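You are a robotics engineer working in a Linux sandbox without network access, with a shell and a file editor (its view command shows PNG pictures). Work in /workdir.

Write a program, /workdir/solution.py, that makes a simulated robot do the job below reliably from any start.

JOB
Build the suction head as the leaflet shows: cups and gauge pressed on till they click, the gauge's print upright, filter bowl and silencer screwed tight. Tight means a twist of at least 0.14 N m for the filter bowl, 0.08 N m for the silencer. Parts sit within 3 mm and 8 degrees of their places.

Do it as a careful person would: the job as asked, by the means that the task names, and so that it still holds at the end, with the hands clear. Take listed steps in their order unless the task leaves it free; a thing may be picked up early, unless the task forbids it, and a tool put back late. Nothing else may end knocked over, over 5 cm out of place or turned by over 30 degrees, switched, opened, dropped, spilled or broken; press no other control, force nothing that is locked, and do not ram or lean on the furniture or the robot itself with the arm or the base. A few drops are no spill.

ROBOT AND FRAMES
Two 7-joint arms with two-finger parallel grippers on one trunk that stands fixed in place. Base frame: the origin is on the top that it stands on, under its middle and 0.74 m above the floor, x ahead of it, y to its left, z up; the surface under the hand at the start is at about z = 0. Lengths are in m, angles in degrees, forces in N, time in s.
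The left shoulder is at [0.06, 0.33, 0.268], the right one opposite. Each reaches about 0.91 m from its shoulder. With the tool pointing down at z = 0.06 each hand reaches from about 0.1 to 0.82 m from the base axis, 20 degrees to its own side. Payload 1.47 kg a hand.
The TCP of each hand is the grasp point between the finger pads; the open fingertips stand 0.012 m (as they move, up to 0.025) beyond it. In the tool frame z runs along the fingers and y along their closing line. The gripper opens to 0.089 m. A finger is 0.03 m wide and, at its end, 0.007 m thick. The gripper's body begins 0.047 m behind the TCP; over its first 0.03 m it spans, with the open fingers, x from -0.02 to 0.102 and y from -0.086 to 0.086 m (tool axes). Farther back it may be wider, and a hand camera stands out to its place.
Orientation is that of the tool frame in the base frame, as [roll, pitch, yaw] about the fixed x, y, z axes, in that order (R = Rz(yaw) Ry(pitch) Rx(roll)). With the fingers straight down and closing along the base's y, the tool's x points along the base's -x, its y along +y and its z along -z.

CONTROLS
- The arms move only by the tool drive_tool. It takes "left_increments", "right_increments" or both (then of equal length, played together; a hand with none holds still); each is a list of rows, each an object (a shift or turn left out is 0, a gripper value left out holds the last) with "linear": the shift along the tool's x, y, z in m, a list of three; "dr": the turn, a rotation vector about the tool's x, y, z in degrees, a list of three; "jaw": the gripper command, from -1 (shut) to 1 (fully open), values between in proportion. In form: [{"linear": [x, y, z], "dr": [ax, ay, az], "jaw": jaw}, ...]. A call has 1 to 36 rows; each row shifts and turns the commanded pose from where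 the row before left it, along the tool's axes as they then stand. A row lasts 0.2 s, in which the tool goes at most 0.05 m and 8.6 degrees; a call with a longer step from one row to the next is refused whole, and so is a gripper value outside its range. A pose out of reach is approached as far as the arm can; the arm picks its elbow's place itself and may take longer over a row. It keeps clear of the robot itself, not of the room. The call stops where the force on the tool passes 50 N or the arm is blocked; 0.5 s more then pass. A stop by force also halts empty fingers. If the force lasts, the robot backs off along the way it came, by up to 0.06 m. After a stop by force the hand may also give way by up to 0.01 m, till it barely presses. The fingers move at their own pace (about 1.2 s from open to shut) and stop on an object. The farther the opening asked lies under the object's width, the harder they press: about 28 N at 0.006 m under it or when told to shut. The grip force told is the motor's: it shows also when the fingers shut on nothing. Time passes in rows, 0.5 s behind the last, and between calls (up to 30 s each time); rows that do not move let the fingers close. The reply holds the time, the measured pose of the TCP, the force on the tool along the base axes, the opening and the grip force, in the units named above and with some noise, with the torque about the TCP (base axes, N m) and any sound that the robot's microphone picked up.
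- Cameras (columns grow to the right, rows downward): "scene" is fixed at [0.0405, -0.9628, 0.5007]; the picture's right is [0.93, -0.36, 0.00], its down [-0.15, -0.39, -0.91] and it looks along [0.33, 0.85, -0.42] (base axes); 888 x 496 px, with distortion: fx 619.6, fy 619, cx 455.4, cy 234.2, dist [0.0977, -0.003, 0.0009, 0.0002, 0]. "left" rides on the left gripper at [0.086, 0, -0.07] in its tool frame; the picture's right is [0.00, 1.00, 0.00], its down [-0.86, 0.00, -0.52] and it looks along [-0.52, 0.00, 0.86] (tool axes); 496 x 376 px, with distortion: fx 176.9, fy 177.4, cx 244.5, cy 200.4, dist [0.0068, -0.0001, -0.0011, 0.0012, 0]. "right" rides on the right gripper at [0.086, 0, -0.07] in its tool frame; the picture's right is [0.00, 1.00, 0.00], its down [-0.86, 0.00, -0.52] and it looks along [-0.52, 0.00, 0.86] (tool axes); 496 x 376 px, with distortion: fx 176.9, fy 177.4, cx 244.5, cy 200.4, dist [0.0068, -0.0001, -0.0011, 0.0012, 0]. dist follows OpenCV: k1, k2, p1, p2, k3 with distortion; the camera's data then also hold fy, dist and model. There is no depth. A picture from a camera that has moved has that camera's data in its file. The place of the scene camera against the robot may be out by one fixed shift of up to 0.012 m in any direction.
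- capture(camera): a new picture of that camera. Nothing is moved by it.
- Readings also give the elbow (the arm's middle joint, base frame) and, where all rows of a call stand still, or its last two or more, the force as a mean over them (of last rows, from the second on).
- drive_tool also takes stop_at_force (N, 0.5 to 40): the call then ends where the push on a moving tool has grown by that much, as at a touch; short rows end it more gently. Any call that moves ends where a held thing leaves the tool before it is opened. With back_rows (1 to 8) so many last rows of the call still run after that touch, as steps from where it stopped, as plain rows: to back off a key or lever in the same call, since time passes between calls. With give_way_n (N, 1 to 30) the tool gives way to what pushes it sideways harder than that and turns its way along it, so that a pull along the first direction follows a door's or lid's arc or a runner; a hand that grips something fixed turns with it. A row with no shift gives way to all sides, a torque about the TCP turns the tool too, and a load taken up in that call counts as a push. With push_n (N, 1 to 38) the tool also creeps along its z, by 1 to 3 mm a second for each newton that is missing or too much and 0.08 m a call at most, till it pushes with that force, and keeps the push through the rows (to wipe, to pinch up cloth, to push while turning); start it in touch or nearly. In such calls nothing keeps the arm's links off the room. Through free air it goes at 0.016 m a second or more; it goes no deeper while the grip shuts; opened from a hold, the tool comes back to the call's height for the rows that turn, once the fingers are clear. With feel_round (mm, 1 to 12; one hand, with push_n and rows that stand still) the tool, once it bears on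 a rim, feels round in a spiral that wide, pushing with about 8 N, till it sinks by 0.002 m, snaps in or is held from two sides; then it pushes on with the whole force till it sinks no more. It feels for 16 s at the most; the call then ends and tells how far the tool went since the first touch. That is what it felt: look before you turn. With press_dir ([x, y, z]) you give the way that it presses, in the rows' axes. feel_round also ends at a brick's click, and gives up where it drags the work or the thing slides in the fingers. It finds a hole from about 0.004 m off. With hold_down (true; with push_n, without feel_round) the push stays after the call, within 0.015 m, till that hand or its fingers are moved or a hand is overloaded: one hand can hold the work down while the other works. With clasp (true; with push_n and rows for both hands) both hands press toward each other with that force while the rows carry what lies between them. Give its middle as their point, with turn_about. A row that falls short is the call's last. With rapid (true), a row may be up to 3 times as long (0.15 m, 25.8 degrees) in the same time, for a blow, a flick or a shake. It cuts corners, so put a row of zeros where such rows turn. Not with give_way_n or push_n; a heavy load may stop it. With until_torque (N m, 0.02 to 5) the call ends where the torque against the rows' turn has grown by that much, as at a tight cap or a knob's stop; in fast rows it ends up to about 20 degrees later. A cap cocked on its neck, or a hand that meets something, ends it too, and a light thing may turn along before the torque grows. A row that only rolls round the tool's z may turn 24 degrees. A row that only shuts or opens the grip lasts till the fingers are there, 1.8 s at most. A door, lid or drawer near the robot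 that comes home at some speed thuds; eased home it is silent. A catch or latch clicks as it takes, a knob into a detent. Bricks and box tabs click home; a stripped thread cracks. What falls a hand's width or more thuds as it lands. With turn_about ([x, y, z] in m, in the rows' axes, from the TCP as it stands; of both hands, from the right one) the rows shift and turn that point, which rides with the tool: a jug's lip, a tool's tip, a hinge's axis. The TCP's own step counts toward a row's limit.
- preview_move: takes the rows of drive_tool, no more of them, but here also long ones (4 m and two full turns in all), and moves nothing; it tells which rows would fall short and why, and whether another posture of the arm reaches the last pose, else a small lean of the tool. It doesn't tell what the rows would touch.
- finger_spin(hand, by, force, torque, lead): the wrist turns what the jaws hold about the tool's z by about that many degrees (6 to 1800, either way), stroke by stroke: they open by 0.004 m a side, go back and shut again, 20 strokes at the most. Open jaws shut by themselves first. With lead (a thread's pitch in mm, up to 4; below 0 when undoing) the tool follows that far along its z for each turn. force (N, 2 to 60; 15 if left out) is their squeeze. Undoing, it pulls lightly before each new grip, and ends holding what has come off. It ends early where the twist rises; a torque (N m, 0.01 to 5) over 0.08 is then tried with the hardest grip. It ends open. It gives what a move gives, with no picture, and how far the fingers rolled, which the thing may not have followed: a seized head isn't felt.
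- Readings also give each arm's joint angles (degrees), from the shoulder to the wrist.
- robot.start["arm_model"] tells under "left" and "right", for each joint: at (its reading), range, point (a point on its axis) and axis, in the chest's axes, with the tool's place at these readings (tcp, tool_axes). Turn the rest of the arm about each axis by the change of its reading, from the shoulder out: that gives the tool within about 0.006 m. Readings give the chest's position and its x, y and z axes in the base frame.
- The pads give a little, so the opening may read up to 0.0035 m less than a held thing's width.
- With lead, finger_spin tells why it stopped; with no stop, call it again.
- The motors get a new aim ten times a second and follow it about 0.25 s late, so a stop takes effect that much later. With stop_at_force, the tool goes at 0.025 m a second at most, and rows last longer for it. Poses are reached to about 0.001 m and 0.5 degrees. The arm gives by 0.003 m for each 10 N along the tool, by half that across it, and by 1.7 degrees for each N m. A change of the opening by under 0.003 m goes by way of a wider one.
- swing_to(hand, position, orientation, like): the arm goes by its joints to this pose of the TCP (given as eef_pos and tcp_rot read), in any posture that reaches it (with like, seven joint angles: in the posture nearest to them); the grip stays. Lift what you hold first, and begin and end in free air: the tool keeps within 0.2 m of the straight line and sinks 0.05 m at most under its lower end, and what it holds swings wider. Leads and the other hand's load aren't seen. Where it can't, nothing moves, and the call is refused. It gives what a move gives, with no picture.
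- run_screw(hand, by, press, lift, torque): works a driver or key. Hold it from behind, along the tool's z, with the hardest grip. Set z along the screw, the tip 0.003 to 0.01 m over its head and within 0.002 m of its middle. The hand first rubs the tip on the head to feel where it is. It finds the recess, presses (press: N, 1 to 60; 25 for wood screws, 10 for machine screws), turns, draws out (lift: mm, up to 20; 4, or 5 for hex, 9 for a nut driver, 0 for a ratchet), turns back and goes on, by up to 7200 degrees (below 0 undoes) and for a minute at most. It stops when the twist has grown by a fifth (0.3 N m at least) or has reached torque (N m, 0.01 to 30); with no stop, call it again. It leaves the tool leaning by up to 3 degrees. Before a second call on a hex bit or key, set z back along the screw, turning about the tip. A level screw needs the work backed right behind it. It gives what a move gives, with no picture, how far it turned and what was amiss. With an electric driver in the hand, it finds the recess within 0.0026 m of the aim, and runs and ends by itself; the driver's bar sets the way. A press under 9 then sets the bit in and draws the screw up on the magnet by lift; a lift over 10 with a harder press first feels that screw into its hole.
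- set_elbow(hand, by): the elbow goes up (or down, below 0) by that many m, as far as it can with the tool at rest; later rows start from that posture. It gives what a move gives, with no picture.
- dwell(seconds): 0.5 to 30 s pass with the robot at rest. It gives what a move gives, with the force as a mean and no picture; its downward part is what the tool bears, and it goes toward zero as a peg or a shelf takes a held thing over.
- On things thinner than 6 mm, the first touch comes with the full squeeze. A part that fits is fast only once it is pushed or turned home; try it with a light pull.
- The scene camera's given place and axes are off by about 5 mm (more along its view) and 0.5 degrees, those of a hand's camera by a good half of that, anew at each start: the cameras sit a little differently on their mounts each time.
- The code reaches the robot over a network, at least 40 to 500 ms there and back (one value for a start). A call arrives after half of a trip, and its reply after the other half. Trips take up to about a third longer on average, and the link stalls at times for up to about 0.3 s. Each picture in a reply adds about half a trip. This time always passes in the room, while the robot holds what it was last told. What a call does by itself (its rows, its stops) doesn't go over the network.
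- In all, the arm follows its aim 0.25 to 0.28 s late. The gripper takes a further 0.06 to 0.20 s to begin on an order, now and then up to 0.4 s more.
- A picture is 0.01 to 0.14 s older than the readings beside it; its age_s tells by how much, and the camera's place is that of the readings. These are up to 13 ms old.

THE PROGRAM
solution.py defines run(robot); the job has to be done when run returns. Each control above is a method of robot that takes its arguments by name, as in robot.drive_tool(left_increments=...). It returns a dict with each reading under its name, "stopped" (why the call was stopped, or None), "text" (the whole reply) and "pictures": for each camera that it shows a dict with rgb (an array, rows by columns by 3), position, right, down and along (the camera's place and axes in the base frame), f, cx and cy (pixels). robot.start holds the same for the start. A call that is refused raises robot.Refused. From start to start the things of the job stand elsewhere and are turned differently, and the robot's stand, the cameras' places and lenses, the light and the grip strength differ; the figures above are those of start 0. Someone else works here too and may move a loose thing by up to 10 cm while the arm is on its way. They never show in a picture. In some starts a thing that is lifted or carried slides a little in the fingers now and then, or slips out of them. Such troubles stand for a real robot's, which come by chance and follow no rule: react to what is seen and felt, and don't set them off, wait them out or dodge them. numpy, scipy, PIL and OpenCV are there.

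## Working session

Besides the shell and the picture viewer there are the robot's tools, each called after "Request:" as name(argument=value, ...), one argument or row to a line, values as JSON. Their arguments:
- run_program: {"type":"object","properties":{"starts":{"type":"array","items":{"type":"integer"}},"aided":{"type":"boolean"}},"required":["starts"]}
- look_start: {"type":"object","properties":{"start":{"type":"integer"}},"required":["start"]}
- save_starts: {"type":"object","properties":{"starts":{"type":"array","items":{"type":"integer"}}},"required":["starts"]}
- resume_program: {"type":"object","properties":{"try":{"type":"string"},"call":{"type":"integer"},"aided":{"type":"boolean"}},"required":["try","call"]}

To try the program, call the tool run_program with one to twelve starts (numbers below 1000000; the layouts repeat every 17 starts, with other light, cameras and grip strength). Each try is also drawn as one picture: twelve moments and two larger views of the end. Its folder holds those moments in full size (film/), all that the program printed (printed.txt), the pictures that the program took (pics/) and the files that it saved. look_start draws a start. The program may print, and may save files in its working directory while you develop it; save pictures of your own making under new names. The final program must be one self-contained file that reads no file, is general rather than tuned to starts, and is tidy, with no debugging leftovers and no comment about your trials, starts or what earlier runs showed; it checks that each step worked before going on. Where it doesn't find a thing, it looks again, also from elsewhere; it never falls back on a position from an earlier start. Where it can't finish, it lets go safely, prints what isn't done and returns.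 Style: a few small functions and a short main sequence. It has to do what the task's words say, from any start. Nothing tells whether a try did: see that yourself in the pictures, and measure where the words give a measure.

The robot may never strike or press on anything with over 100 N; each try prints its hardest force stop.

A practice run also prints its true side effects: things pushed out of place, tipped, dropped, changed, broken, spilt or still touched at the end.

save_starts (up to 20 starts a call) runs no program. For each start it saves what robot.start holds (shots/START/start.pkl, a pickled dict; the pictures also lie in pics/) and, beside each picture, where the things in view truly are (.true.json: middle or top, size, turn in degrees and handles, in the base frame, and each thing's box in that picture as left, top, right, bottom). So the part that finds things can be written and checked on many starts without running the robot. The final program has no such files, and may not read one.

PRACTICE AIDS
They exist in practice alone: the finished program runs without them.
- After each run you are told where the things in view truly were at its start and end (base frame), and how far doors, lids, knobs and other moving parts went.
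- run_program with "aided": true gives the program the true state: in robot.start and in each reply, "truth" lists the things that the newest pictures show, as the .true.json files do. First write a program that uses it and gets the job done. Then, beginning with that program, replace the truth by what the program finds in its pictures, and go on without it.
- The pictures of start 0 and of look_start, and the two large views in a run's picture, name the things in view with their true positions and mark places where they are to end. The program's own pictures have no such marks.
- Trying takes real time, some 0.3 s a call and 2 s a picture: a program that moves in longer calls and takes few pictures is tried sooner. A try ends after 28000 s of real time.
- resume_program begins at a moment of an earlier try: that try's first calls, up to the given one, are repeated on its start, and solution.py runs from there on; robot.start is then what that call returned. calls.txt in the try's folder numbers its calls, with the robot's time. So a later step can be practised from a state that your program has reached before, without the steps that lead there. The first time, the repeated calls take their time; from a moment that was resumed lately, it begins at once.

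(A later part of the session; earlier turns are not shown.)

```bash
cd /workdir; d=$(ls -d runs/* | tail -1); echo $d; cut -c1-900 $d/printed.txt | sed 's/ F \[.*stop None//'
```

```text
runs/004_start0
left t 2.2 at [0.2975 0.4521 0.2986] err mm [-2.5  2.1 -1.4] deg [-0.1 -0.1  0.1] []
right t 3.5 at [ 0.3997 -0.1019  0.202 ] err mm [-0.3 -1.9  2. ] deg [-0.2  0.  -0. ] []
zero rows
right t 4.5 at [ 0.3998 -0.1019  0.202 ] err mm [-0.2 -1.9  2. ] deg [-0.  -0.   0.1] []
right t 5.4 at [ 0.3998 -0.1019  0.202 ] err mm [-0.2 -1.9  2. ] deg [-0.  0. -0.] []
right t 6.3 at [ 0.3998 -0.1019  0.202 ] err mm [-0.2 -1.9  2. ] deg [-0.  -0.   0.1] []
right t 7.2 at [ 0.3998 -0.1019  0.202 ] err mm [-0.2 -1.9  2. ] deg [-0.  0. -0.] []
dwell
right t 8.9 at [ 0.3998 -0.1019  0.202 ] err mm [-0.2 -1.9  2. ] deg [-0.  -0.   0.1] []
right t 10.6 at [ 0.3998 -0.1019  0.202 ] err mm [-0.2 -1.9  2. ] deg [-0.  0. -0.] []
small x
right t 11.6 at [ 0.3998 -0.1019  0.202 ] err mm [-0.2 -1.9  2. ] deg [-0.  -0.   0.1] []
right t 12.5 at [ 0.4    -0.1016  0.2008] err mm [ 0.  -1.6  0.8] deg [-0.  0. -0.] []
right t 13.4 at [ 0.4015 -0.101   0.2009] err mm [ 1.5 -1.   0.9] deg [-0.  0. -0.] []
right t 14.3 at [ 0.4014 -0.1016  0.2007] err mm [ 1.4 -1.6  0.7] deg [-0.  0. -0.] []
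right t 15.2 at [ 0.4017 -0.101   0.1994] err mm [ 1.7 -1.  -0.6] deg [-0.  0. -0.] []
right t 16.1 at [ 0.4017 -0.101   0.1996] err mm [ 1.7 -1.  -0.4] deg [-0.  0. -0.] []
small -x
right t 17.0 at [ 0.4021 -0.1008  0.2007] err mm [ 2.1 -0.8  0.7] deg [-0.  0. -0.] []
right t 17.9 at [ 0.4012 -0.1002  0.2007] err mm [ 1.2 -0.2  0.7] deg [-0.  0. -0.] []
right t 18.9 at [ 0.4012 -0.1003  0.2007] err mm [ 1.2 -0.3  0.7] deg [-0.  0. -0.] []
right t 19.8 at [ 0.4012 -0.1003  0.2007] err mm [ 1.2 -0.3  0.7] deg [-0.  0. -0.] []
right t 20.7 at [ 0.4012 -0.1003  0.2006] err mm [ 1.2 -0.3  0.6] deg [-0.  0. -0.] []
right t 21.6 at [ 0.4002 -0.1     0.2007] err mm [0.2 0.  0.7] deg [-0.  0. -0.] []
corrections
right t 22.5 at [ 0.3998 -0.1011  0.1995] err mm [-0.2 -1.1 -0.5] deg [-0.  0. -0.] []
right t 23.4 at [ 0.4004 -0.0996  0.2007] err mm [0.4 0.4 0.7] deg [-0.  0. -0.] []
right t 24.3 at [ 0.3992 -0.1     0.1994] err mm [-0.8  0.  -0.6] deg [-0.  0. -0.] []
right t 25.2 at [ 0.4004 -0.0993  0.2002] err mm [0.4 0.7 0.2] deg [-0.  0. -0.] []
back and forth
right t 26.2 at [ 0.4005 -0.0597  0.1996] err mm [ 0.5 40.3 -0.4] deg [-0.2 -0.   0. ] []
right t 27.2 at [ 0.4002 -0.101   0.199 ] err mm [ 0.2 -1.  -1. ] deg [ 0.1 -0.  -0. ] []
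right t 28.1 at [ 0.4003 -0.0599  0.2002] err mm [ 0.3 40.1  0.2] deg [-0.2 -0.   0.1] []
right t 29.0 at [ 0.4002 -0.0989  0.2009] err mm [0.2 1.1 0.9] deg [ 0.2 -0.1  0. ] []
right t 29.9 at [ 0.3989 -0.0597  0.2008] err mm [-1.1 40.3  0.8] deg [-0.1  0.  -0. ] []
right t 30.8 at [ 0.3984 -0.0993  0.1994] err mm [-1.6  0.7 -0.6] deg [ 0.2 -0.1  0.1] []
up and down
right t 31.7 at [ 0.3995 -0.1001  0.18  ] err mm [ -0.5  -0.1 -20. ] deg [0. 0. 0.] []
right t 32.6 at [ 0.3993 -0.0994  0.2003] err mm [-0.7  0.6  0.3] deg [ 0.1 -0.1  0. ] []
right t 33.6 at [ 0.3986 -0.0992  0.1791] err mm [ -1.4   0.8 -20.9] deg [0. 0. 0.] []
right t 34.5 at [ 0.4004 -0.0992  0.1997] err mm [ 0.4  0.8 -0.3] deg [ 0.1 -0.1  0.1] []
right t 35.4 at [ 0.3987 -0.0999  0.1801] err mm [ -1.3   0.1 -19.9] deg [-0.1  0.1  0.1] []
right t 36.3 at [ 0.3994 -0.1004  0.2005] err mm [-0.6 -0.4  0.5] deg [ 0.1 -0.1  0.1] []
right t 37.4 at [ 0.4227 -0.0415  0.164 ] err mm [ 1.7 -1.5  0.4] deg [-0.2  0.1 -0.1] []
right t 38.9 at [ 0.422  -0.0411  0.1637] err mm [ 1.  -1.1  0.1] deg [0. 0. 0.] []
right t 40.2 at [ 0.461  -0.0387  0.1435] err mm [-0.1  1.3 -0.3] deg [-0.09  0.1  -0.07] []
right t 41.8 at [ 0.4608 -0.0389  0.1431] err mm [-0.3  1.1 -0.7] deg [-0.09  0.1  -0.17] []
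right t 43.2 at [ 0.4434 -0.1192  0.1248] err mm [-0.9  0.8 -0.8] deg [ 0.   0.1 -0.1] []
right t 44.8 at [ 0.4437 -0.1191  0.1247] err mm [-0.6  0.9 -0.9] deg [-0.2   0.1  -0.17] []
right t 46.3 at [0.4469 0.0385 0.1273] err mm [ 2.6 -1.5  1.7] deg [ 0.  -0.1  0.2] []
right t 47.8 at [0.4468 0.0382 0.1277] err mm [ 2.5 -1.8  2.1] deg [ 0.2  -0.1   0.27] []
right t 49.3 at [ 0.3856 -0.0388  0.1678] err mm [-2.2  1.2 -0.9] deg [0.48 0.1  0.03] []
right t 50.8 at [ 0.3857 -0.0388  0.1677] err mm [-2.1  1.2 -1. ] deg [0.19 0.2  0.05] []
right t 52.7 at [ 0.4101 -0.0152  0.1635] err mm [-0.4 -0.7 -0.1] deg [-0.   -0.14 -0.1 ] []
right t 54.2 at [ 0.41   -0.0152  0.1635] err mm [-0.5 -0.7 -0.1] deg [ 0.07 -0.21 -0.3 ] []
right t 56.4 at [ 0.3853 -0.0617  0.1535] err mm [ 0.3 -0.2 -0.4] deg [ 0.   0.3 -0.1] []
right t 57.9 at [ 0.3849 -0.0617  0.1534] err mm [-0.1 -0.2 -0.5] deg [-0.4  0.3 -0.1] []
right t 59.4 at [0.3824 0.0791 0.1551] err mm [-2.6  0.6  1.2] deg [-0.2 -0.3  0.2] []
right t 60.9 at [0.3821 0.0786 0.1549] err mm [-2.9  0.1  1. ] deg [ 0.  -0.4  0.3] []
right t 62.5 at [ 0.3832 -0.016   0.1778] err mm [-1.8 31.1 -8.3] deg [-3.4   0.01 -0.5 ] ['right hand out of reach, approached as far as the arm can: row 4 (row 4: joint 2, 7 at its end (1 is at the shoulder); short by 0.032 m and 4.0 degrees)']
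right t 64.0 at [ 0.3835 -0.0156  0.1781] err mm [-1.5 31.5 -8. ] deg [-3.5   0.02 -0.6 ] []
right t 68.2 at [ 0.4131 -0.0653  0.1651] err mm [2.6 0.2 1.5] deg [-0.21 -0.07  0.5 ] []
right t 69.7 at [ 0.413  -0.0653  0.165 ] err mm [2.5 0.2 1.4] deg [-0.14 -0.    0.5 ] []
right t 71.6 at [ 0.3845 -0.0179  0.1539] err mm [-0.5  0.6 -0. ] deg [-0.1 -0.1 -0.5] []
right t 73.1 at [ 0.3845 -0.018   0.1542] err mm [-0.5  0.5  0.3] deg [-0.  -0.1 -0.3] []
right t 74.8 at [ 0.3844 -0.1598  0.1525] err mm [-0.6 -1.3 -1.4] deg [-0.1 -0.1  0.2] []
right t 76.3 at [ 0.3844 -0.1592  0.1521] err mm [-0.6 -0.7 -1.8] deg [-0.2 -0.1  0.2] []
right t 77.8 at [ 0.3843 -0.0322  0.1886] err mm [-0.7  0.7  2.5] deg [ 0.  -0.  -0.3] []
right t 79.3 at [ 0.3839 -0.0325  0.1886] err mm [-1.1  0.4  2.5] deg [ 0.2  -0.1  -0.17] []
right t 81.2 at [ 0.3517 -0.0843  0.1555] err mm [ 3.3 -0.7  0. ] deg [ 0.08 -0.06  0.2 ] []
right t 82.8 at [ 0.3521 -0.0845  0.1553] err mm [ 3.7 -0.9 -0.2] deg [0.  0.  0.3] []
right t 87.0 at [ 0.3484 -0.2989  0.2505] err mm [-1.6  1.1  0.5] deg [ 0.1 -0.  -0.2] []
[0.35, -0.439, 0.06] {'stopped': None, 'text': 'every row is in reach', 'every row is in reach': '', 'pictures': {}}
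[0.05, -0.085, 0.06] {'stopped': None, 'text': "right hand would fall short: row 1 (row 1: the arm would meet the robot's body; short by 0.004 m and 0.0 degrees; no clear posture reaches the last pose from here; it does with the tool turned by [0.0, 15.0, 0.0] degrees about the base axes)", 'right hand would fall short': "row 1 (row 1: the arm would meet the robot's body; short by 0.004 m and 0.0 degrees; no clear posture reaches the last pose from here; it does with the tool turned by [0.0, 15.0, 0.0] degrees about the base axes)", 'pictures': {}}
[0.105, -0.42, 0.06] {'stopped': None, 'text': "right hand would fall short: row 1 (row 1: the arm would meet the robot's body; short by 0.182 m and 0.0 degrees; no clear posture reaches the last pose from here)", 'right hand would fall short': "row 1 (row 1: the arm would meet the robot's body; short by 0.182 m and 0.0 degrees; no clear posture reaches the last pose from here)", 'pictures': {}}
[0.04, -0.21, 0.05] {'stopped': None, 'text': 'right hand would fall short: row 1 (row 1: joint 2, 4 at its end (1 is at the shoulder); short by 0.13 m and 0.0 degrees; no clear posture reaches the last pose from here)', 'right hand would fall short': 'row 1 (row 1: joint 2, 4 at its end (1 is at the shoulder); short by 0.13 m and 0.0 degrees; no clear posture reaches the last pose from here)', 'pictures': {}}
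```

```bash
cd /workdir; cat > dev/util.py <<'E'
import pickle,cv2,numpy as np
from scipy.spatial.transform import Rotation as Rot
np.set_printoptions(suppress=True,linewidth=200)
def sheet(ims,name,cols=4,scale=1.,flip=True):
    ims=[cv2.resize(np.ascontiguousarray(i[::-1,::-1,::-1] if flip else i[:,:,::-1]),None,fx=scale,fy=scale,interpolation=cv2.INTER_CUBIC) for i in ims]
    while len(ims)%cols: ims.append(ims[0]*0)
    cv2.imwrite(f'/workdir/view/{name}.png',np.vstack([np.hstack(ims[k:k+cols]) for k in range(0,len(ims),cols)]))
def rpy(r): return Rot.from_euler('xyz', r, degrees=True).as_matrix()
E
cd dev; python3 -c "
from util import *
L=pickle.load(open('../runs/004_start0/log.pkl','rb'))
sheet([r['pictures'][h]['rgb'] for t,h,r,_ in L],'a')
for t,h,r,l in L:
    p=r['pictures'][h]; R=rpy(l[h+'_tcp_rot']); C=np.c_[p['right'],p['down'],p['along']]
    print((R.T@(p['position']-l[h+'_eef_pos'])*1000).round(1), np.degrees(Rot.from_matrix(R.T@C).as_rotvec()).round(2),p['age_s'],p['cx'],p['cy'],p['f'])
for i in range(17):
    s=pickle.load(open(f'../shots/{i}/start.pkl','rb'))
    for h in ('left','right'):
        p=s['pictures'][h]; R=rpy(s[h+'_tcp_rot']); C=np.c_[p['right'],p['down'],p['along']]
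        print(i,(R.T@(p['position']-s[h+'_eef_pos'])*1000).round(1), (R.T@C[:,2]).round(4),p['cx'],p['cy'],p['f'],p['fy'],p['dist'])
"
```

```text
[ 87.1   0.1 -69.9] [-24.61 -24.29  87.44] 0.049 244.5 200.4 176.9
[ 86.7  -0.2 -69.7] [-24.36 -24.34  87.64] 0.031 244.5 200.4 176.9
[ 86.4  -0.  -70.2] [-24.32 -24.43  87.65] 0.026 244.5 200.4 176.9
[ 87.   -0.4 -70.4] [-24.57 -24.24  87.53] 0.041 244.5 200.4 176.9
[ 86.4  -0.1 -70.3] [-24.29 -24.43  87.47] 0.029 244.5 200.4 176.9
[ 86.6   0.4 -70.4] [-24.46 -24.45  87.63] 0.024 244.5 200.4 176.9
[ 86.1   1.  -70.8] [-24.2  -24.23  87.63] 0.031 244.5 200.4 176.9
[ 86.6   0.7 -69.9] [-24.51 -24.54  87.41] 0.026 244.5 200.4 176.9
[ 85.9   0.1 -70.8] [-24.4  -24.35  87.64] 0.041 244.5 200.4 176.9
[ 86.4  -0.4 -70.2] [-24.36 -24.34  87.61] 0.049 244.5 200.4 176.9
[ 86.2  -0.6 -70.8] [-24.34 -24.26  87.42] 0.04 244.5 200.4 176.9
[ 86.8  -0.5 -70.2] [-24.42 -24.37  87.5 ] 0.038 244.5 200.4 176.9
[ 86.   -0.7 -70.9] [-24.36 -24.14  87.55] 0.03 244.5 200.4 176.9
[ 86.1  -0.1 -70. ] [-24.37 -24.44  87.45] 0.041 244.5 200.4 176.9
0 [ 85.8  -0.1 -69.5] [-0.5169  0.0014  0.856 ] 244.5 200.4 176.9 177.4 [ 0.0068 -0.0001 -0.0011  0.0012  0.    ]
0 [ 86.5  -0.4 -70.5] [-0.5173  0.0014  0.8558] 244.5 200.4 176.9 177.4 [ 0.0068 -0.0001 -0.0011  0.0012  0.    ]
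1 [ 86.6   0.5 -69.5] [-0.5184 -0.0004  0.8551] 244.5 200.4 176.9 177.4 [ 0.0068 -0.0001 -0.0011  0.0012  0.    ]
1 [ 85.9  -0.6 -70.5] [-0.5187 -0.0011  0.8549] 244.5 200.4 176.9 177.4 [ 0.0068 -0.0001 -0.0011  0.0012  0.    ]
2 [ 86.3   0.1 -69.8] [-0.5173 -0.0006  0.8558] 244.5 200.4 176.9 177.4 [ 0.0068 -0.0001 -0.0011  0.0012  0.    ]
2 [ 85.9  -0.2 -70.2] [-0.5172 -0.0006  0.8558] 244.5 200.4 176.9 177.4 [ 0.0068 -0.0001 -0.0011  0.0012  0.    ]
3 [ 85.9   0.  -69.6] [-0.5161 -0.0011  0.8565] 244.5 200.4 176.9 177.4 [ 0.0068 -0.0001 -0.0011  0.0012  0.    ]
3 [ 87.   -0.2 -70.4] [-0.5165 -0.0007  0.8563] 244.5 200.4 176.9 177.4 [ 0.0068 -0.0001 -0.0011  0.0012  0.    ]
4 [ 86.3   0.2 -69.6] [-0.5161  0.0001  0.8565] 244.5 200.4 176.9 177.4 [ 0.0068 -0.0001 -0.0011  0.0012  0.    ]
4 [ 86.2  -0.2 -70.3] [-0.5161 -0.      0.8565] 244.5 200.4 176.9 177.4 [ 0.0068 -0.0001 -0.0011  0.0012  0.    ]
5 [ 86.3  -0.2 -69.7] [-0.5168  0.0003  0.8561] 244.5 200.4 176.9 177.4 [ 0.0068 -0.0001 -0.0011  0.0012  0.    ]
5 [ 85.9   0.2 -70.5] [-0.5163  0.0004  0.8564] 244.5 200.4 176.9 177.4 [ 0.0068 -0.0001 -0.0011  0.0012  0.    ]
6 [ 85.6  -0.5 -69.4] [-0.5158  0.0021  0.8567] 244.5 200.4 176.9 177.4 [ 0.0068 -0.0001 -0.0011  0.0012  0.    ]
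6 [ 86.7  -0.  -70.6] [-0.5153  0.0024  0.857 ] 244.5 200.4 176.9 177.4 [ 0.0068 -0.0001 -0.0011  0.0012  0.    ]
7 [ 86.5   0.2 -69.4] [-0.5165  0.001   0.8563] 244.5 200.4 176.9 177.4 [ 0.0068 -0.0001 -0.0011  0.0012  0.    ]
7 [ 85.8  -0.3 -70.3] [-0.5167  0.001   0.8561] 244.5 200.4 176.9 177.4 [ 0.0068 -0.0001 -0.0011  0.0012  0.    ]
8 [ 86.5  -0.2 -69.7] [-0.5161  0.001   0.8565] 244.5 200.4 176.9 177.4 [ 0.0068 -0.0001 -0.0011  0.0012  0.    ]
8 [ 86.4   0.1 -70.2] [-0.5162  0.0007  0.8565] 244.5 200.4 176.9 177.4 [ 0.0068 -0.0001 -0.0011  0.0012  0.    ]
9 [ 86.4  -0.5 -69.6] [-0.5171  0.0008  0.856 ] 244.5 200.4 176.9 177.4 [ 0.0068 -0.0001 -0.0011  0.0012  0.    ]
9 [ 86.2   0.  -70.2] [-0.5171  0.0007  0.8559] 244.5 200.4 176.9 177.4 [ 0.0068 -0.0001 -0.0011  0.0012  0.    ]
10 [ 86.4   0.  -69.5] [-0.5168 -0.0005  0.8561] 244.5 200.4 176.9 177.4 [ 0.0068 -0.0001 -0.0011  0.0012  0.    ]
10 [ 86.5  -0.1 -70.5] [-0.5174 -0.0013  0.8557] 244.5 200.4 176.9 177.4 [ 0.0068 -0.0001 -0.0011  0.0012  0.    ]
11 [ 86.6   0.1 -69.6] [-0.517   0.0011  0.856 ] 244.5 200.4 176.9 177.4 [ 0.0068 -0.0001 -0.0011  0.0012  0.    ]
11 [ 85.7  -0.1 -70.5] [-0.5168  0.001   0.8561] 244.5 200.4 176.9 177.4 [ 0.0068 -0.0001 -0.0011  0.0012  0.    ]
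12 [ 86.7   0.2 -69.5] [-0.5153  0.0007  0.857 ] 244.5 200.4 176.9 177.4 [ 0.0068 -0.0001 -0.0011  0.0012  0.    ]
12 [ 86.1   0.4 -70.7] [-0.5156  0.0013  0.8568] 244.5 200.4 176.9 177.4 [ 0.0068 -0.0001 -0.0011  0.0012  0.    ]
13 [ 86.2   0.7 -69.6] [-0.5167 -0.0003  0.8562] 244.5 200.4 176.9 177.4 [ 0.0068 -0.0001 -0.0011  0.0012  0.    ]
13 [ 86.1  -0.3 -70.5] [-0.517   0.0002  0.856 ] 244.5 200.4 176.9 177.4 [ 0.0068 -0.0001 -0.0011  0.0012  0.    ]
14 [ 86.6   0.1 -69.3] [-0.5171  0.0009  0.856 ] 244.5 200.4 176.9 177.4 [ 0.0068 -0.0001 -0.0011  0.0012  0.    ]
14 [ 87.1  -0.1 -69.5] [-0.5168  0.0001  0.8562] 244.5 200.4 176.9 177.4 [ 0.0068 -0.0001 -0.0011  0.0012  0.    ]
15 [ 86.6   0.3 -69.6] [-0.5182  0.0007  0.8553] 244.5 200.4 176.9 177.4 [ 0.0068 -0.0001 -0.0011  0.0012  0.    ]
15 [ 86.3  -0.1 -70.7] [-0.5181  0.0008  0.8553] 244.5 200.4 176.9 177.4 [ 0.0068 -0.0001 -0.0011  0.0012  0.    ]
16 [ 86.8  -0.  -69.6] [-0.517  -0.0005  0.8561] 244.5 200.4 176.9 177.4 [ 0.0068 -0.0001 -0.0011  0.0012  0.    ]
16 [ 86.   -0.1 -70.2] [-0.5159  0.0001  0.8566] 244.5 200.4 176.9 177.4 [ 0.0068 -0.0001 -0.0011  0.0012  0.    ]
```

View /workdir/view/a.png

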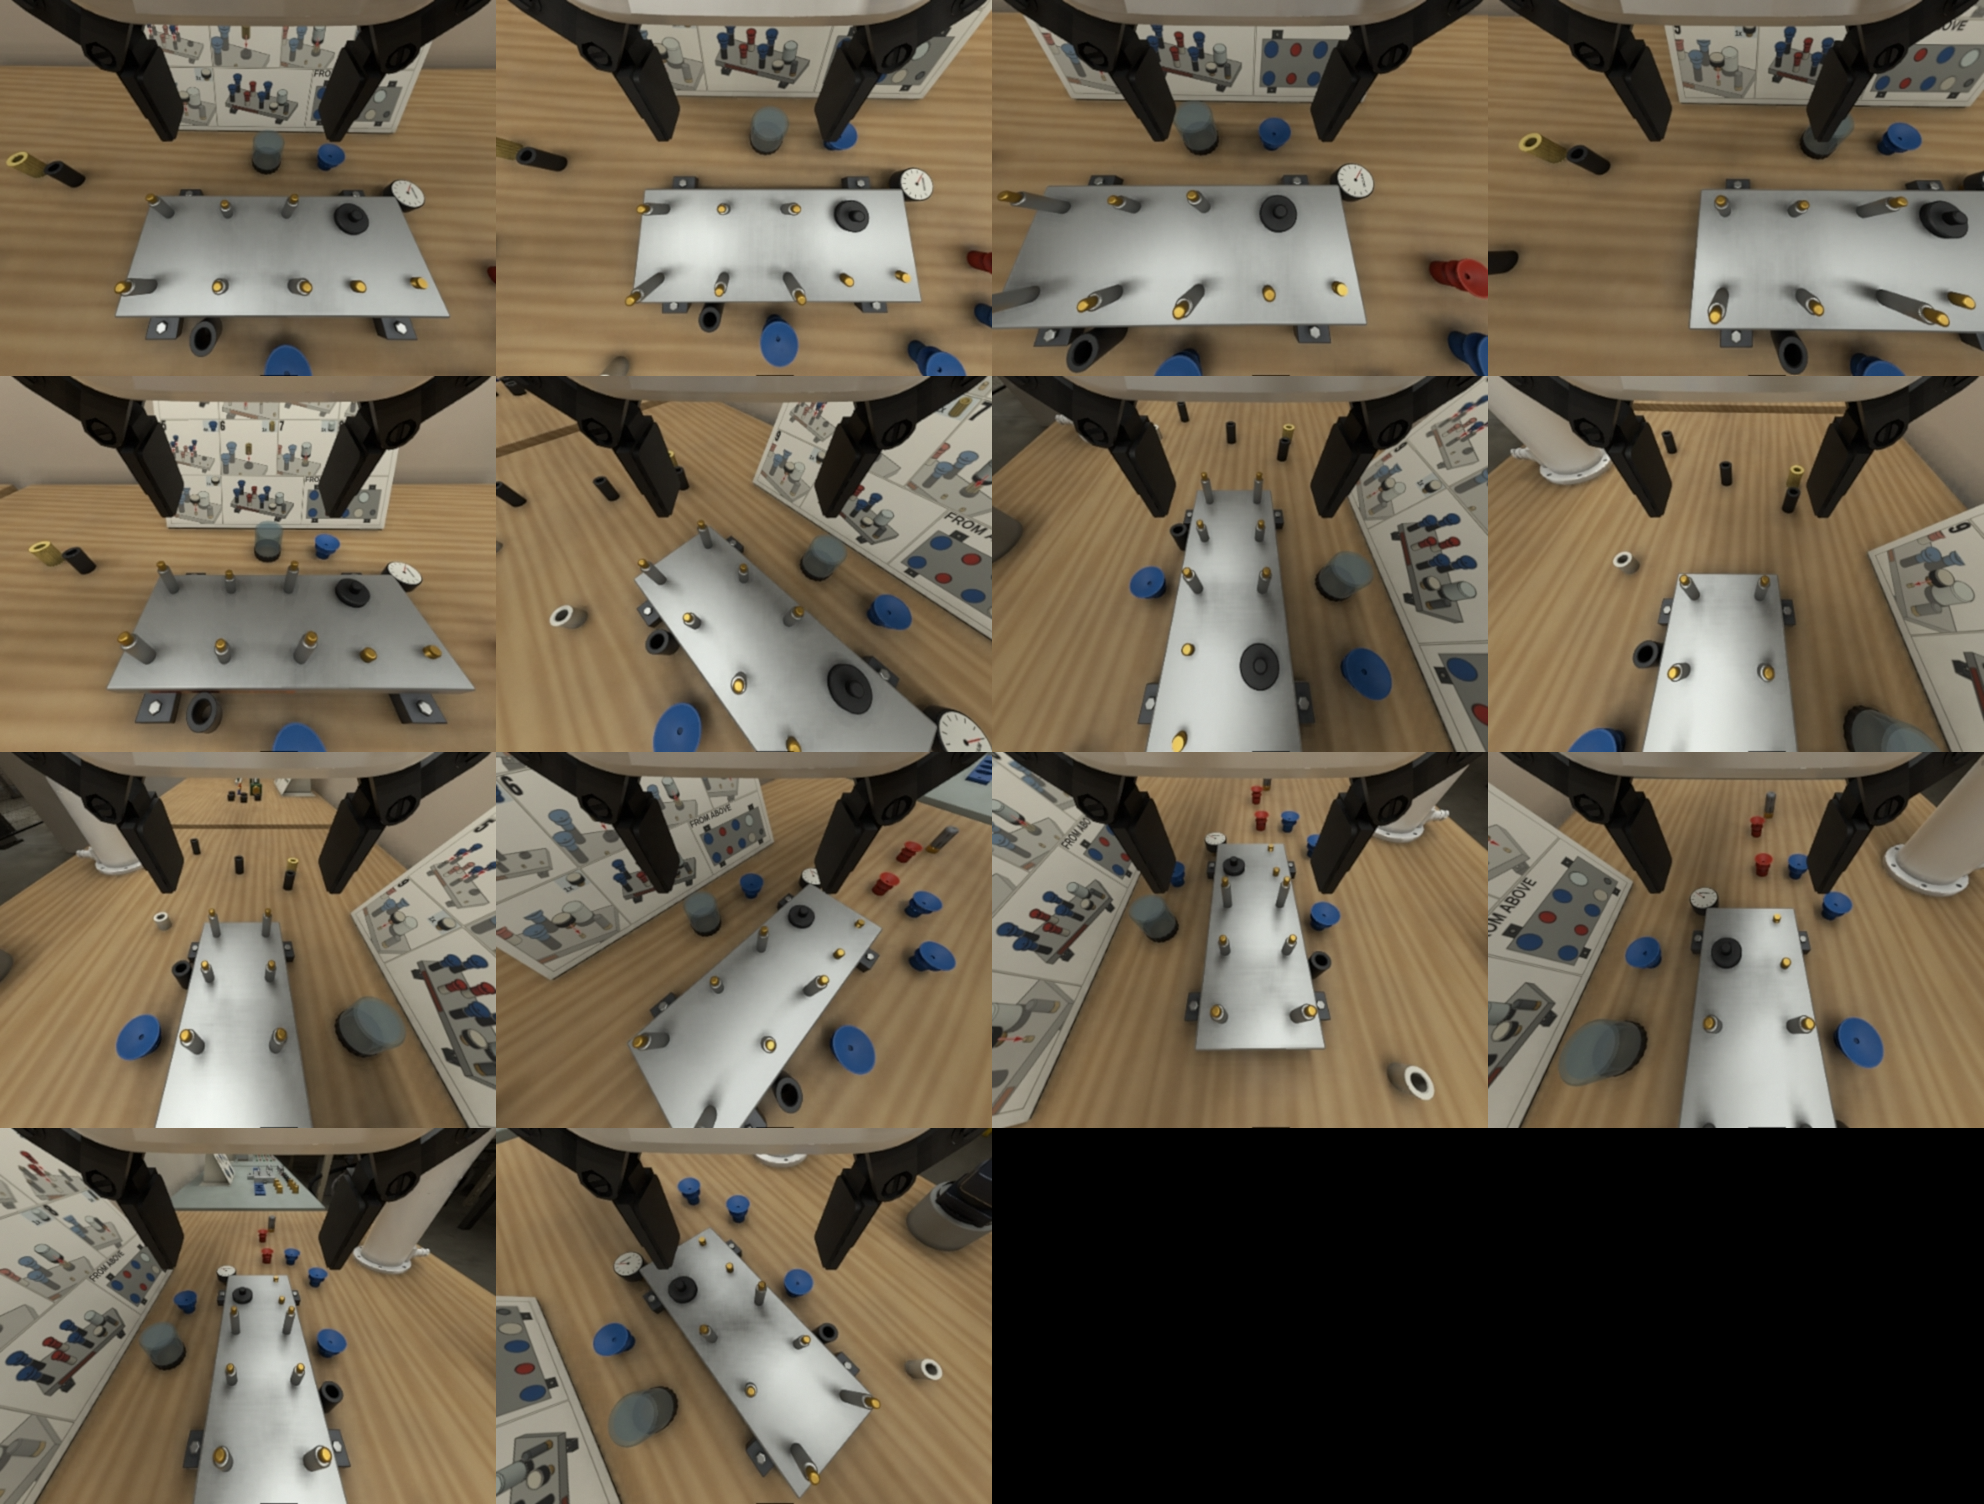

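```bash
cd /workdir/dev; python3 -c "
from util import *
L=pickle.load(open('../runs/003_start0/log.pkl','rb'))
a=L[-5][2]['pictures']['right']['rgb'][::-1,::-1]
b=L[-4][2]['pictures']['right']['rgb'][::-1,::-1]
c=L[-2][2]['pictures']['right']['rgb'][::-1,::-1]
d=L[-1][2]['pictures']['right']['rgb'][::-1,::-1]
sheet([a[150:230,160:320],a[240:320,150:310],b[250:330,300:460],c[160:240,170:330],c[200:280,30:190],d[105:185,170:330],a[90:170,160:320],d[90:170,0:160]],'a',2,6,False)
"
```

```text
(no output)
```

View /workdir/view/a.png

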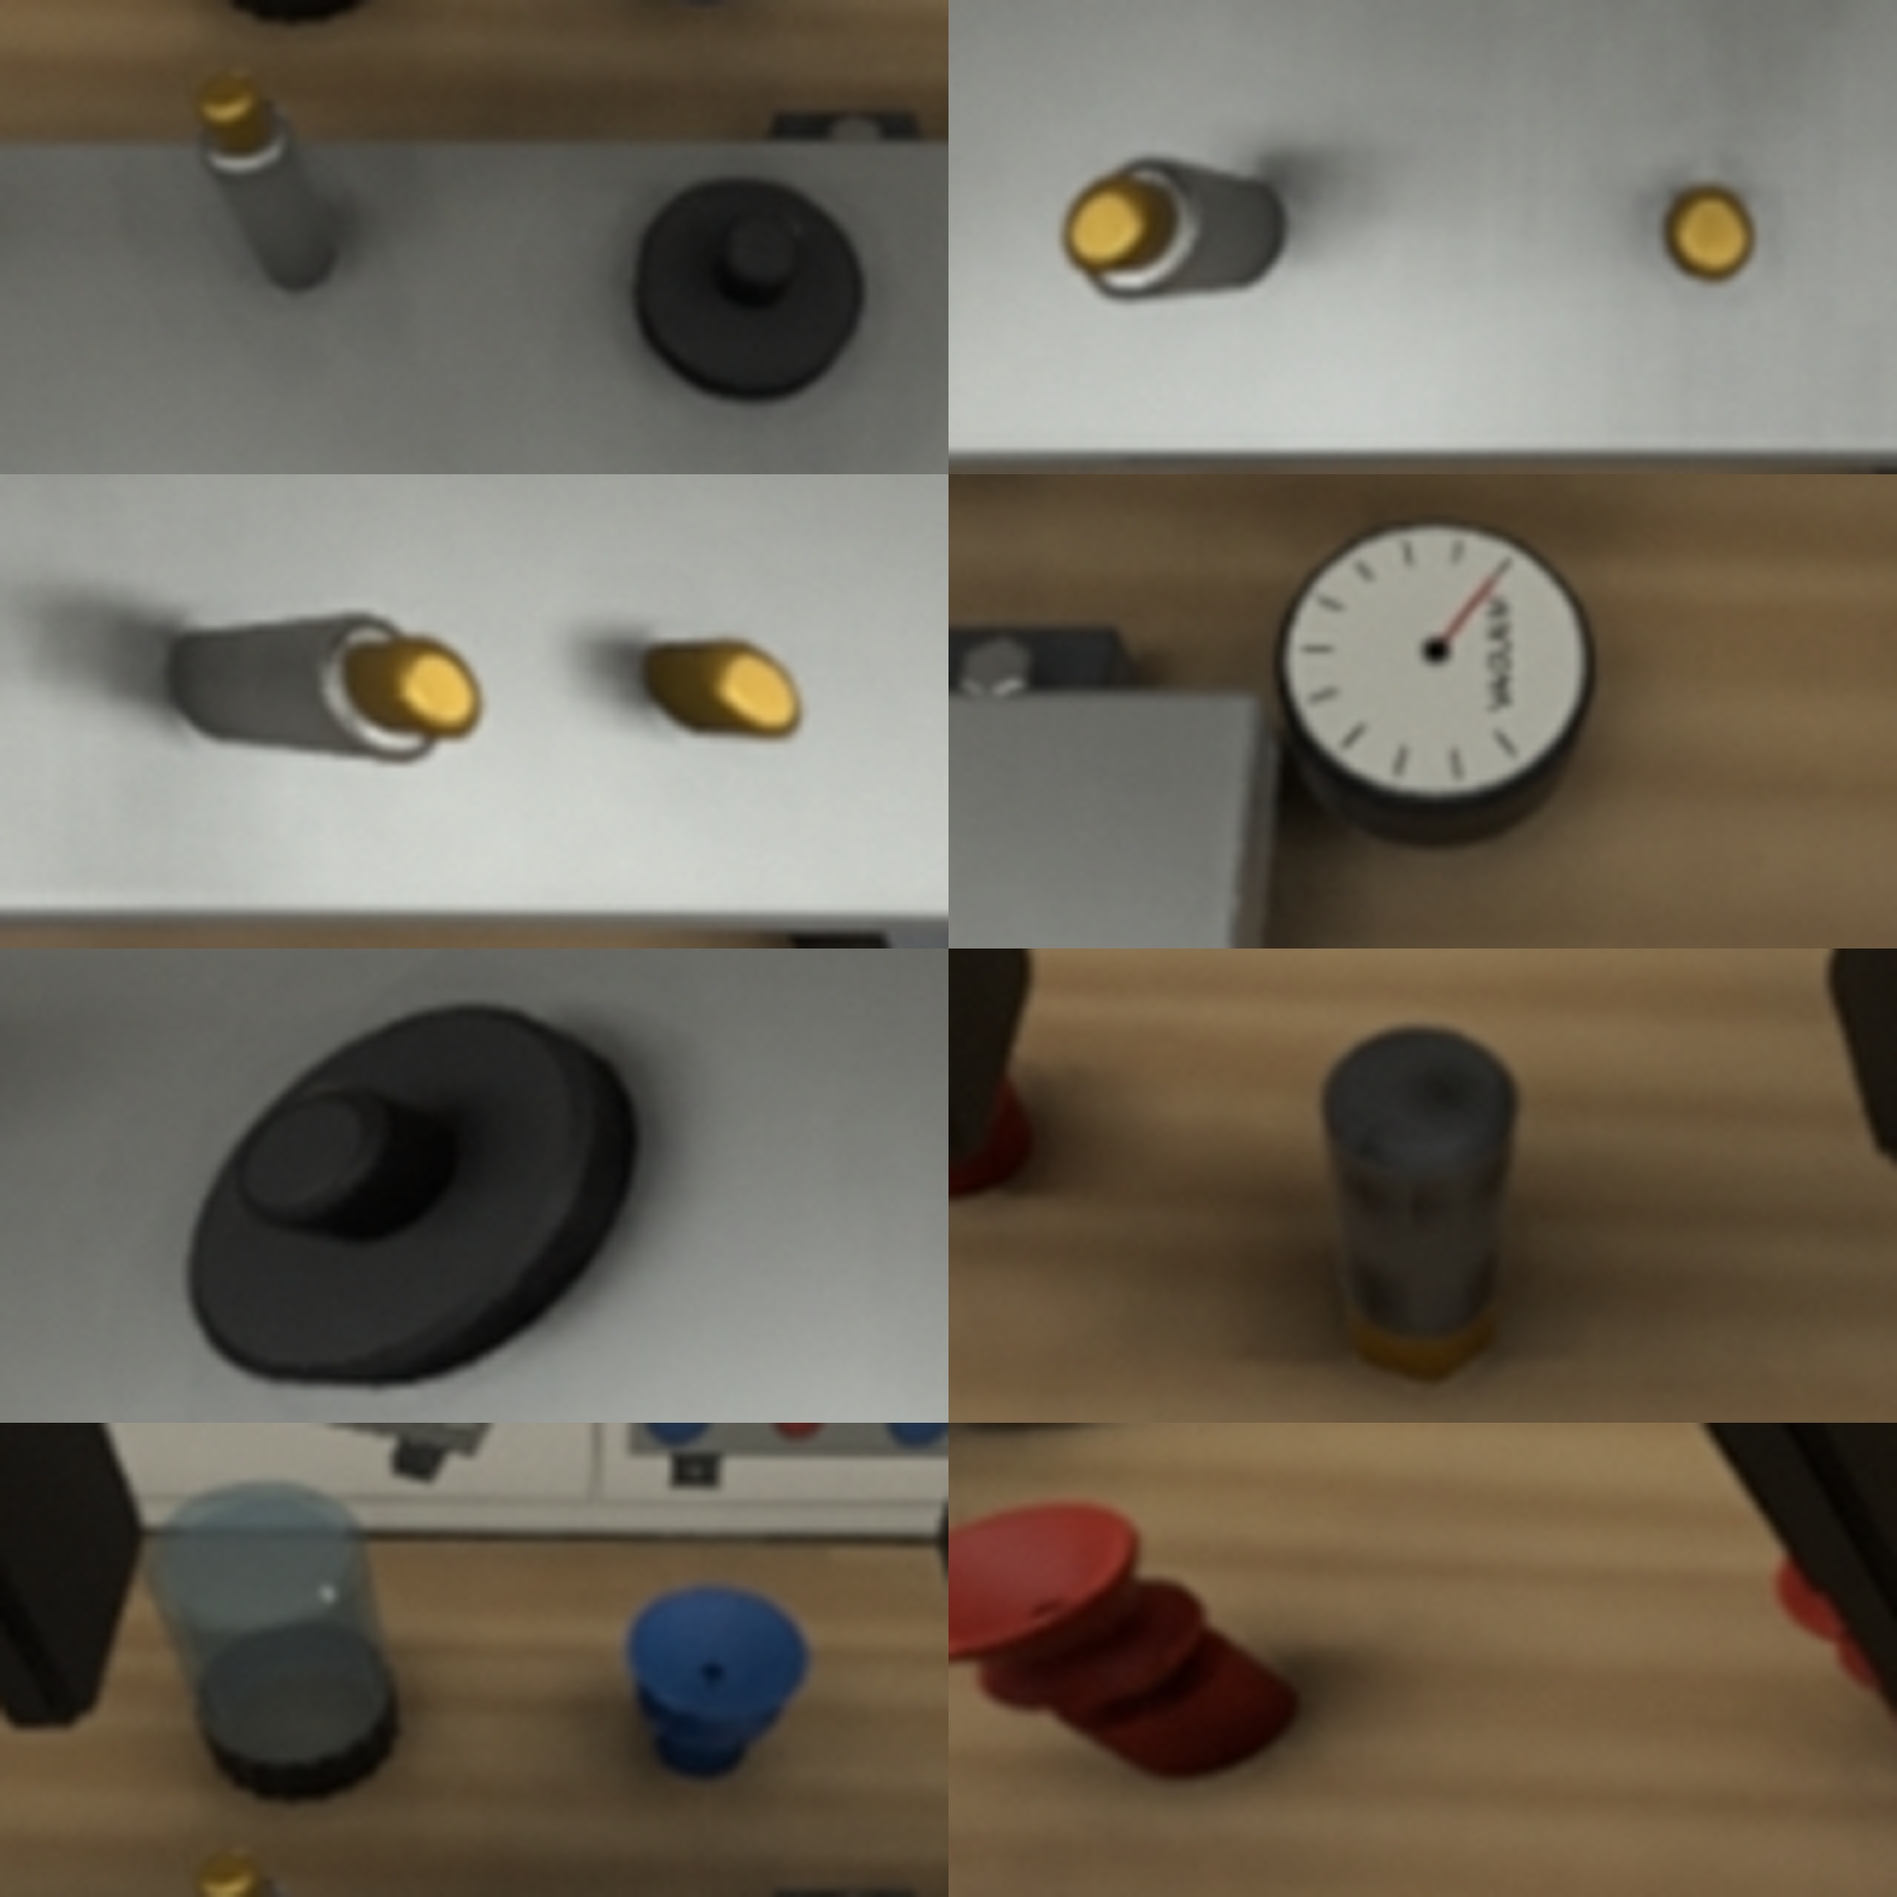

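```bash
cd /workdir/dev; cat > geo0.py <<'E'
from util import *
from scipy.optimize import least_squares
from scipy import ndimage as ni
L=pickle.load(open('../runs/004_start0/log.pkl','rb'))
MOUNT=np.array([.0863,0,-.070]); a=np.arcsin(.5168)
MR=np.array([[0,1,0],[-np.cos(a),0,-np.sin(a)],[-np.sin(a),0,np.cos(a)]]).T
class Cam:
    def __init__(s,p,tcp=None):
        s.p=p; s.rgb=p['rgb']; s.pos=np.array(p['position']); s.R=Rot.from_matrix(np.c_[p['right'],p['down'],p['along']]).as_matrix()
        if tcp is not None: s.pos=tcp[0]+tcp[1]@MOUNT; s.R=tcp[1]@MR
    def proj(s,X,e=np.zeros(6)):
        R=s.R@Rot.from_rotvec(e[3:]).as_matrix(); c=(X-s.pos-s.R@e[:3])@R
        x,y=c[...,0]/c[...,2],c[...,1]/c[...,2]; r2=x*x+y*y; k1,k2,p1,p2,k3=s.p['dist']
        g=1+k1*r2+k2*r2*r2
        return np.stack([(x*g+2*p1*x*y+p2*(r2+2*x*x))*s.p['f']+s.p['cx'],(y*g+p1*(r2+2*y*y)+2*p2*x*y)*s.p['fy']+s.p['cy']],-1)
    def ray(s,uv):
        K=np.array([[s.p['f'],0,s.p['cx']],[0,s.p['fy'],s.p['cy']],[0,0,1]])
        n=cv2.undistortPoints(np.array(uv,float).reshape(-1,1,2),K,np.array(s.p['dist']))[:,0]
        d=np.c_[n,np.ones(len(n))]@s.R.T
        return d/np.linalg.norm(d,axis=1)[:,None]
cams=[Cam(r['pictures'][h]) for t,h,r,l in L]
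def tri(obs):
    A=np.zeros((3,3));b=np.zeros(3)
    for i,(u,v) in obs:
        u=495-(u%496);v=375-(v%376)
        d=cams[i].ray([[u,v]])[0];P=np.eye(3)-np.outer(d,d);A+=P;b+=P@cams[i].pos
    return np.linalg.solve(A,b)
if __name__=='__main__':
  for n,o in dict(c1=[(0,(115,317)),(1,(635,300)),(4,(107,688)),(10,(1325,1047))],c2=[(0,(449,317)),(1,(921,300)),(4,(474,689)),(11,(1793,908))],
    c3=[(0,(401,196)),(1,(903,189)),(11,(1707,908)),(2,(1336,186))],c4=[(1,(646,190)),(3,(1703,190)),(10,(1196,1048)),(7,(1777,574))],
    fl=[(0,(120,287)),(1,(631,299)),(4,(125,638)),(10,(1311,1012))],fs=[(0,(218,287)),(1,(720,289)),(4,(221,643)),(10,(1292,940))],fl2=[(0,(307,287)),(1,(801,301)),(4,(311,636)),(10,(1286,881))],
    g=[(0,(360,286)),(1,(849,281)),(4,(371,653)),(11,(1786,963))],s=[(0,(422,283)),(1,(906,277)),(4,(434,651)),(11,(1777,917))],
    bl=[(0,(152,197)),(1,(641,209)),(4,(161,565)),(10,(1216,1012))],bs=[(0,(225,204)),(1,(722,209)),(4,(229,573)),(10,(1223,940))],bl2=[(0,(294,198)),(1,(797,209)),(4,(295,564)),(10,(1225,882))],
    boss=[(0,(355,215)),(1,(857,215)),(4,(356,587)),(11,(1724,948))]).items(): print(n,(tri(o)*1000).round(1))
E
python3 geo0.py
```

```text
c1 [310.8  78.4  32.1]
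c2 [ 310.9 -219.2   31.9]
c3 [ 423.5 -212.7   42.9]
c4 [426.4  77.5  32.2]
fl [333.2  54.4  77.9]
fs [333.4 -14.5  62. ]
fl2 [332.9 -82.4  78.6]
g [ 333.4 -139.6   45.2]
s [ 336.  -199.4   41.3]
bl [404.5  53.8  77.5]
bs [404.2 -14.6  62.5]
bl2 [404.4 -83.4  76.4]
boss [ 398.1 -154.2   47.5]
```

```bash
cd /workdir/dev; cat > geo1.py <<'E'
from geo0 import *
import sys
def outline(eye,prof,n=24,rings=None):
    prof=np.array(prof,float); th=np.arange(n)*2*np.pi/n
    X=[];T=[]
    for i,(r,z) in enumerate(prof):
        if rings is None or i in rings:
            X.append(np.c_[r*np.cos(th),r*np.sin(th),np.full(n,z)]); T.append(np.c_[-np.sin(th),np.cos(th),np.zeros(n)])
    rho=np.hypot(*eye[:2]);phi=np.arctan2(eye[1],eye[0])
    for (r0,z0),(r1,z1) in zip(prof,prof[1:]):
        if z1-z0<.003: continue
        c=(r0+(r1-r0)/(z1-z0)*(eye[2]-z0))/rho
        if abs(c)<1:
            for t in phi+np.arccos(c)*np.array([-1,1]):
                a,b=[np.array([r*np.cos(t),r*np.sin(t),z]) for r,z in((r0,z0),(r1,z1))]
                k=np.arange(.5,6)[:,None]/6
                X.append(a+(b-a)*k);T.append(np.tile((b-a)/np.linalg.norm(b-a),(6,1)))
    X=np.vstack(X);T=np.vstack(T)
    d=eye-X;d/=np.linalg.norm(d,axis=1)[:,None]
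    P=X[:,None]+d[:,None]*np.arange(.0005,.06,.001)[:,None]
    hid=(np.hypot(P[...,0],P[...,1])<np.interp(P[...,2],prof[:,1],prof[:,0],0,0)-5e-5).any(1)
    return X[~hid],T[~hid]
def edges(cam,X,T,e,w):
    u=cam.proj(X,e);t=cam.proj(X+T*1e-4,e)-u;t/=np.linalg.norm(t,axis=1)[:,None];n=t[:,::-1]*[1,-1]
    s=np.arange(-w-1,w+1.01,.25);P=(u[:,None]+n[:,None]*s[:,None])
    v=np.stack([ni.map_coordinates(cam.f[...,c],[P[...,1],P[...,0]],order=3,prefilter=False) for c in range(3)],-1)
    g=np.linalg.norm(v[:,4:]-v[:,:-4],axis=2);s=s[2:-2]
    k=np.argmax(g[:,1:-1]*np.exp(-.5*(s[1:-1]/w)**2),1)+1;i=np.arange(len(k))
    for _ in range(3): k=np.clip(k+np.argmax(np.c_[g[i,k-1],g[i,k]+1e-9,g[i,k+1]],1)-1,1,len(s)-2)
    a,b,c=g[i,k-1],g[i,k],g[i,k+1];ok=(b>=a)&(b>=c)&(b>5)&(u[:,0]>4)&(u[:,0]<491)&(u[:,1]>4)&(u[:,1]<230)
    off=s[k]+.25*.5*(a-c)/np.minimum(a-2*b+c,-1e-6)
    return u+n*off[:,None],n,ok*np.minimum(b/20,1)
names='fl fs fl2 g s bl bs bl2 boss'.split()
xy=np.array([[333.2,54.4],[333.4,-14.5],[332.9,-82.4],[333.4,-139.6],[335,-199.4],[404.5,53.8],[404.2,-14.6],[404.4,-83.4],[398.1,-154.2]])
G=dict(z0=32,x0=311,x1=426,y0=-219,y1=78,yaw=0,rs=6,rt=4,zl=69,zsh=55,tl=78,ts=63,tg=44,tsil=42,rg=4,rsil=4,rb=17,zb=39,rsp=5.5,zsp=48)
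keys=list(G)
def model(p):
    g=dict(zip(keys,p[24:]/1000));xy=p[6:24].reshape(9,2)/1000;z0=g['z0'];out=[]
    for n,c in zip(names,xy):
        if n in('g','s'):
            r,t=(g['rg'],g['tg']) if n=='g' else (g['rsil'],g['tsil']);pr=[(r,z0),(r,t-.001)];rings=[0,1]
        elif n=='boss': pr=[(g['rb'],z0),(g['rb'],g['zb']),(g['rsp'],g['zb']+1e-6),(g['rsp'],g['zsp'])];rings=[0,1,3]
        else:
            z,t=(g['zl'],g['tl']) if 'l' in n else (g['zsh'],g['ts']);pr=[(g['rs'],z0),(g['rs'],z-.001),(g['rt'],z-.001+1e-6),(g['rt'],t-.001)];rings=[0,1,3]
        out.append((c,np.array(pr),rings))
    Rz=Rot.from_euler('z',g['yaw']).as_matrix();c=np.array([.368,-.07,0])
    Q=(np.array([[g['x0'],g['y0'],z0],[g['x1'],g['y0'],z0],[g['x1'],g['y1'],z0],[g['x0'],g['y1'],z0]])-c)@Rz.T+c
    return out,Q
def gather(p,cam):
    so,Q=model(p);X=[];T=[];lab=[]
    for k,(c,pr,rings) in enumerate(so):
        x,t=outline(cam.pos+cam.R@p[:3]/1000-[*c,0],pr,rings=rings);X.append(x+[*c,0]);T.append(t)
        lab.append((k,np.arctan2(x[:,1],x[:,0]),np.interp(x[:,2],pr[:,1],np.arange(len(pr)))))
    k=np.arange(.5,30)[:,None]/30
    for a,b in zip(Q,np.roll(Q,-1,0)): X.append(a+(b-a)*k);T.append(np.tile((b-a)/np.linalg.norm(b-a),(30,1)))
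    return np.vstack(X),np.vstack(T),lab
def pts(m,lab):
    so,Q=m;X=[]
    for k,th,f in lab:
        c,pr,_=so[k];r=np.interp(f,np.arange(len(pr)),pr[:,0]);z=np.interp(f,np.arange(len(pr)),pr[:,1]);X.append(np.c_[c[0]+r*np.cos(th),c[1]+r*np.sin(th),z])
    k=np.arange(.5,30)[:,None]/30
    for a,b in zip(Q,np.roll(Q,-1,0)): X.append(a+(b-a)*k)
    return np.vstack(X)
if __name__=='__main__':
  for mode in ('cam','tcp'):
    cams=[Cam(r['pictures'][h],None if mode=='cam' else (np.array(l[h+'_eef_pos']),rpy(l[h+'_tcp_rot']))) for t,h,r,l in L]
    for c in cams: c.f=np.stack([ni.spline_filter(c.rgb[...,k].astype(float)) for k in range(3)],-1)
    p=np.r_[np.zeros(6),xy.ravel(),[G[k] for k in keys]]
    for w in (4,3,2,1.5,1.5,1.2,1.2):
        D=[]
        for c in cams:
            X,T,lab=gather(p,c);D.append((c,lab)+edges(c,X,T,p[:6]/1000,w))
        def res(p,split=False):
            m=model(p);r=[((c.proj(pts(m,lab),p[:6]/1000)-u)*n).sum(1)*wt for c,lab,u,n,wt in D]
            return r if split else np.concatenate(r)
        p=least_squares(res,p,loss='cauchy',f_scale=w/4,max_nfev=6).x
    r=res(p);print(mode,'mad',np.median(abs(r[r!=0])),'e',p[:6].round(2));print(p[6:24].reshape(9,2).round(2).tolist());print(dict(zip(keys,p[24:].round(2).tolist())))
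    for c,lab,u,n,wt in D:
        X=pts(model(p),lab)
        f=lambda d:((c.proj(X+[d[0]/1000,d[1]/1000,d[2]/1000],p[:6]/1000)-u)*n).sum(1)*wt
        print(least_squares(f,np.zeros(3),loss='cauchy',f_scale=.3).x.round(2),end=' ')
    print()
    if mode=='cam':
        pickle.dump(p,open('geo.pkl','wb'));ims=[]
        for c in [cams[k] for k in (0,2,3,4)]:
            im=cv2.resize(c.rgb,None,fx=4,fy=4,interpolation=cv2.INTER_CUBIC)
            for u in c.proj(gather(p,c)[0],p[:6]/1000): cv2.circle(im,tuple(((u+.5)*4-.5).round().astype(int)),1,(0,255,0),-1)
            ims.append(im[150:850,100:1700])
        sheet(ims[1:],'a',1)
E
time python3 geo1.py
```

```text
cam mad 0.2350266343825392 e [ 0.51 -0.46  2.41 -3.89 -1.83 -2.69]
[[334.58, 52.18], [334.57, -14.81], [334.62, -81.8], [334.71, -139.86], [337.63, -197.88], [404.62, 52.22], [404.55, -14.84], [404.61, -81.76], [397.77, -151.98]]
{'z0': 34.46, 'x0': 313.17, 'x1': 426.33, 'y0': -216.19, 'y1': 76.73, 'yaw': 1.57, 'rs': 5.81, 'rt': 3.6, 'zl': 73.13, 'zsh': 59.32, 'tl': 82.19, 'ts': 68.43, 'tg': 45.71, 'tsil': 44.77, 'rg': 4.84, 'rsil': 4.55, 'rb': 16.81, 'zb': 42.89, 'rsp': 4.51, 'zsp': 52.14}
[0.02 0.18 0.06] [ 0.1  -0.16  0.17] [ 0.02 -0.03  0.1 ] [ 0.01  0.04 -0.17] [ 0.11 -0.08 -0.12] [ 0.1  -0.05 -0.02] [-0.14 -0.   -0.03] [-0.   -0.07  0.07] [-0.06 -0.04 -0.01] [-0.21  0.03  0.08] [-0.07  0.13  0.14] [ 0.06  0.22 -0.09] [ 0.1  -0.12  0.02] [-0.04 -0.   -0.06] 
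tcp mad 0.31307384565887797 e [ 0.53 -0.42  2.97 -2.91 -1.95 -1.75]
[[335.26, 52.18], [335.03, -14.8], [335.06, -81.77], [335.13, -139.59], [337.97, -197.66], [405.1, 51.86], [404.92, -15.01], [404.95, -81.78], [398.07, -151.96]]
{'z0': 34.07, 'x0': 313.63, 'x1': 426.65, 'y0': -216.0, 'y1': 76.62, 'yaw': -0.15, 'rs': 5.78, 'rt': 3.5, 'zl': 73.0, 'zsh': 58.94, 'tl': 81.86, 'ts': 67.98, 'tg': 45.8, 'tsil': 43.18, 'rg': 4.74, 'rsil': 4.64, 'rb': 16.79, 'zb': 42.38, 'rsp': 5.51, 'zsp': 52.91}
[ 0.11 -0.49  0.33] [0.3  0.01 0.28] [-0.21  0.13  0.05] [ 0.02  0.07 -0.24] [ 0.09  0.41 -0.28] [ 0.06 -0.15 -0.34] [ 0.38  0.36 -0.36] [ 0.02 -0.08  0.27] [-0.26  0.02 -0.65] [-0.08  0.11  0.05] [-0.14  0.02 -0.39] [ 0.17 -0.14 -0.03] [-0.05 -0.5  -0.23] [-0.02  0.07  0.04] 
real	0m24.003s
user	0m33.924s
sys	0m0.587s
```

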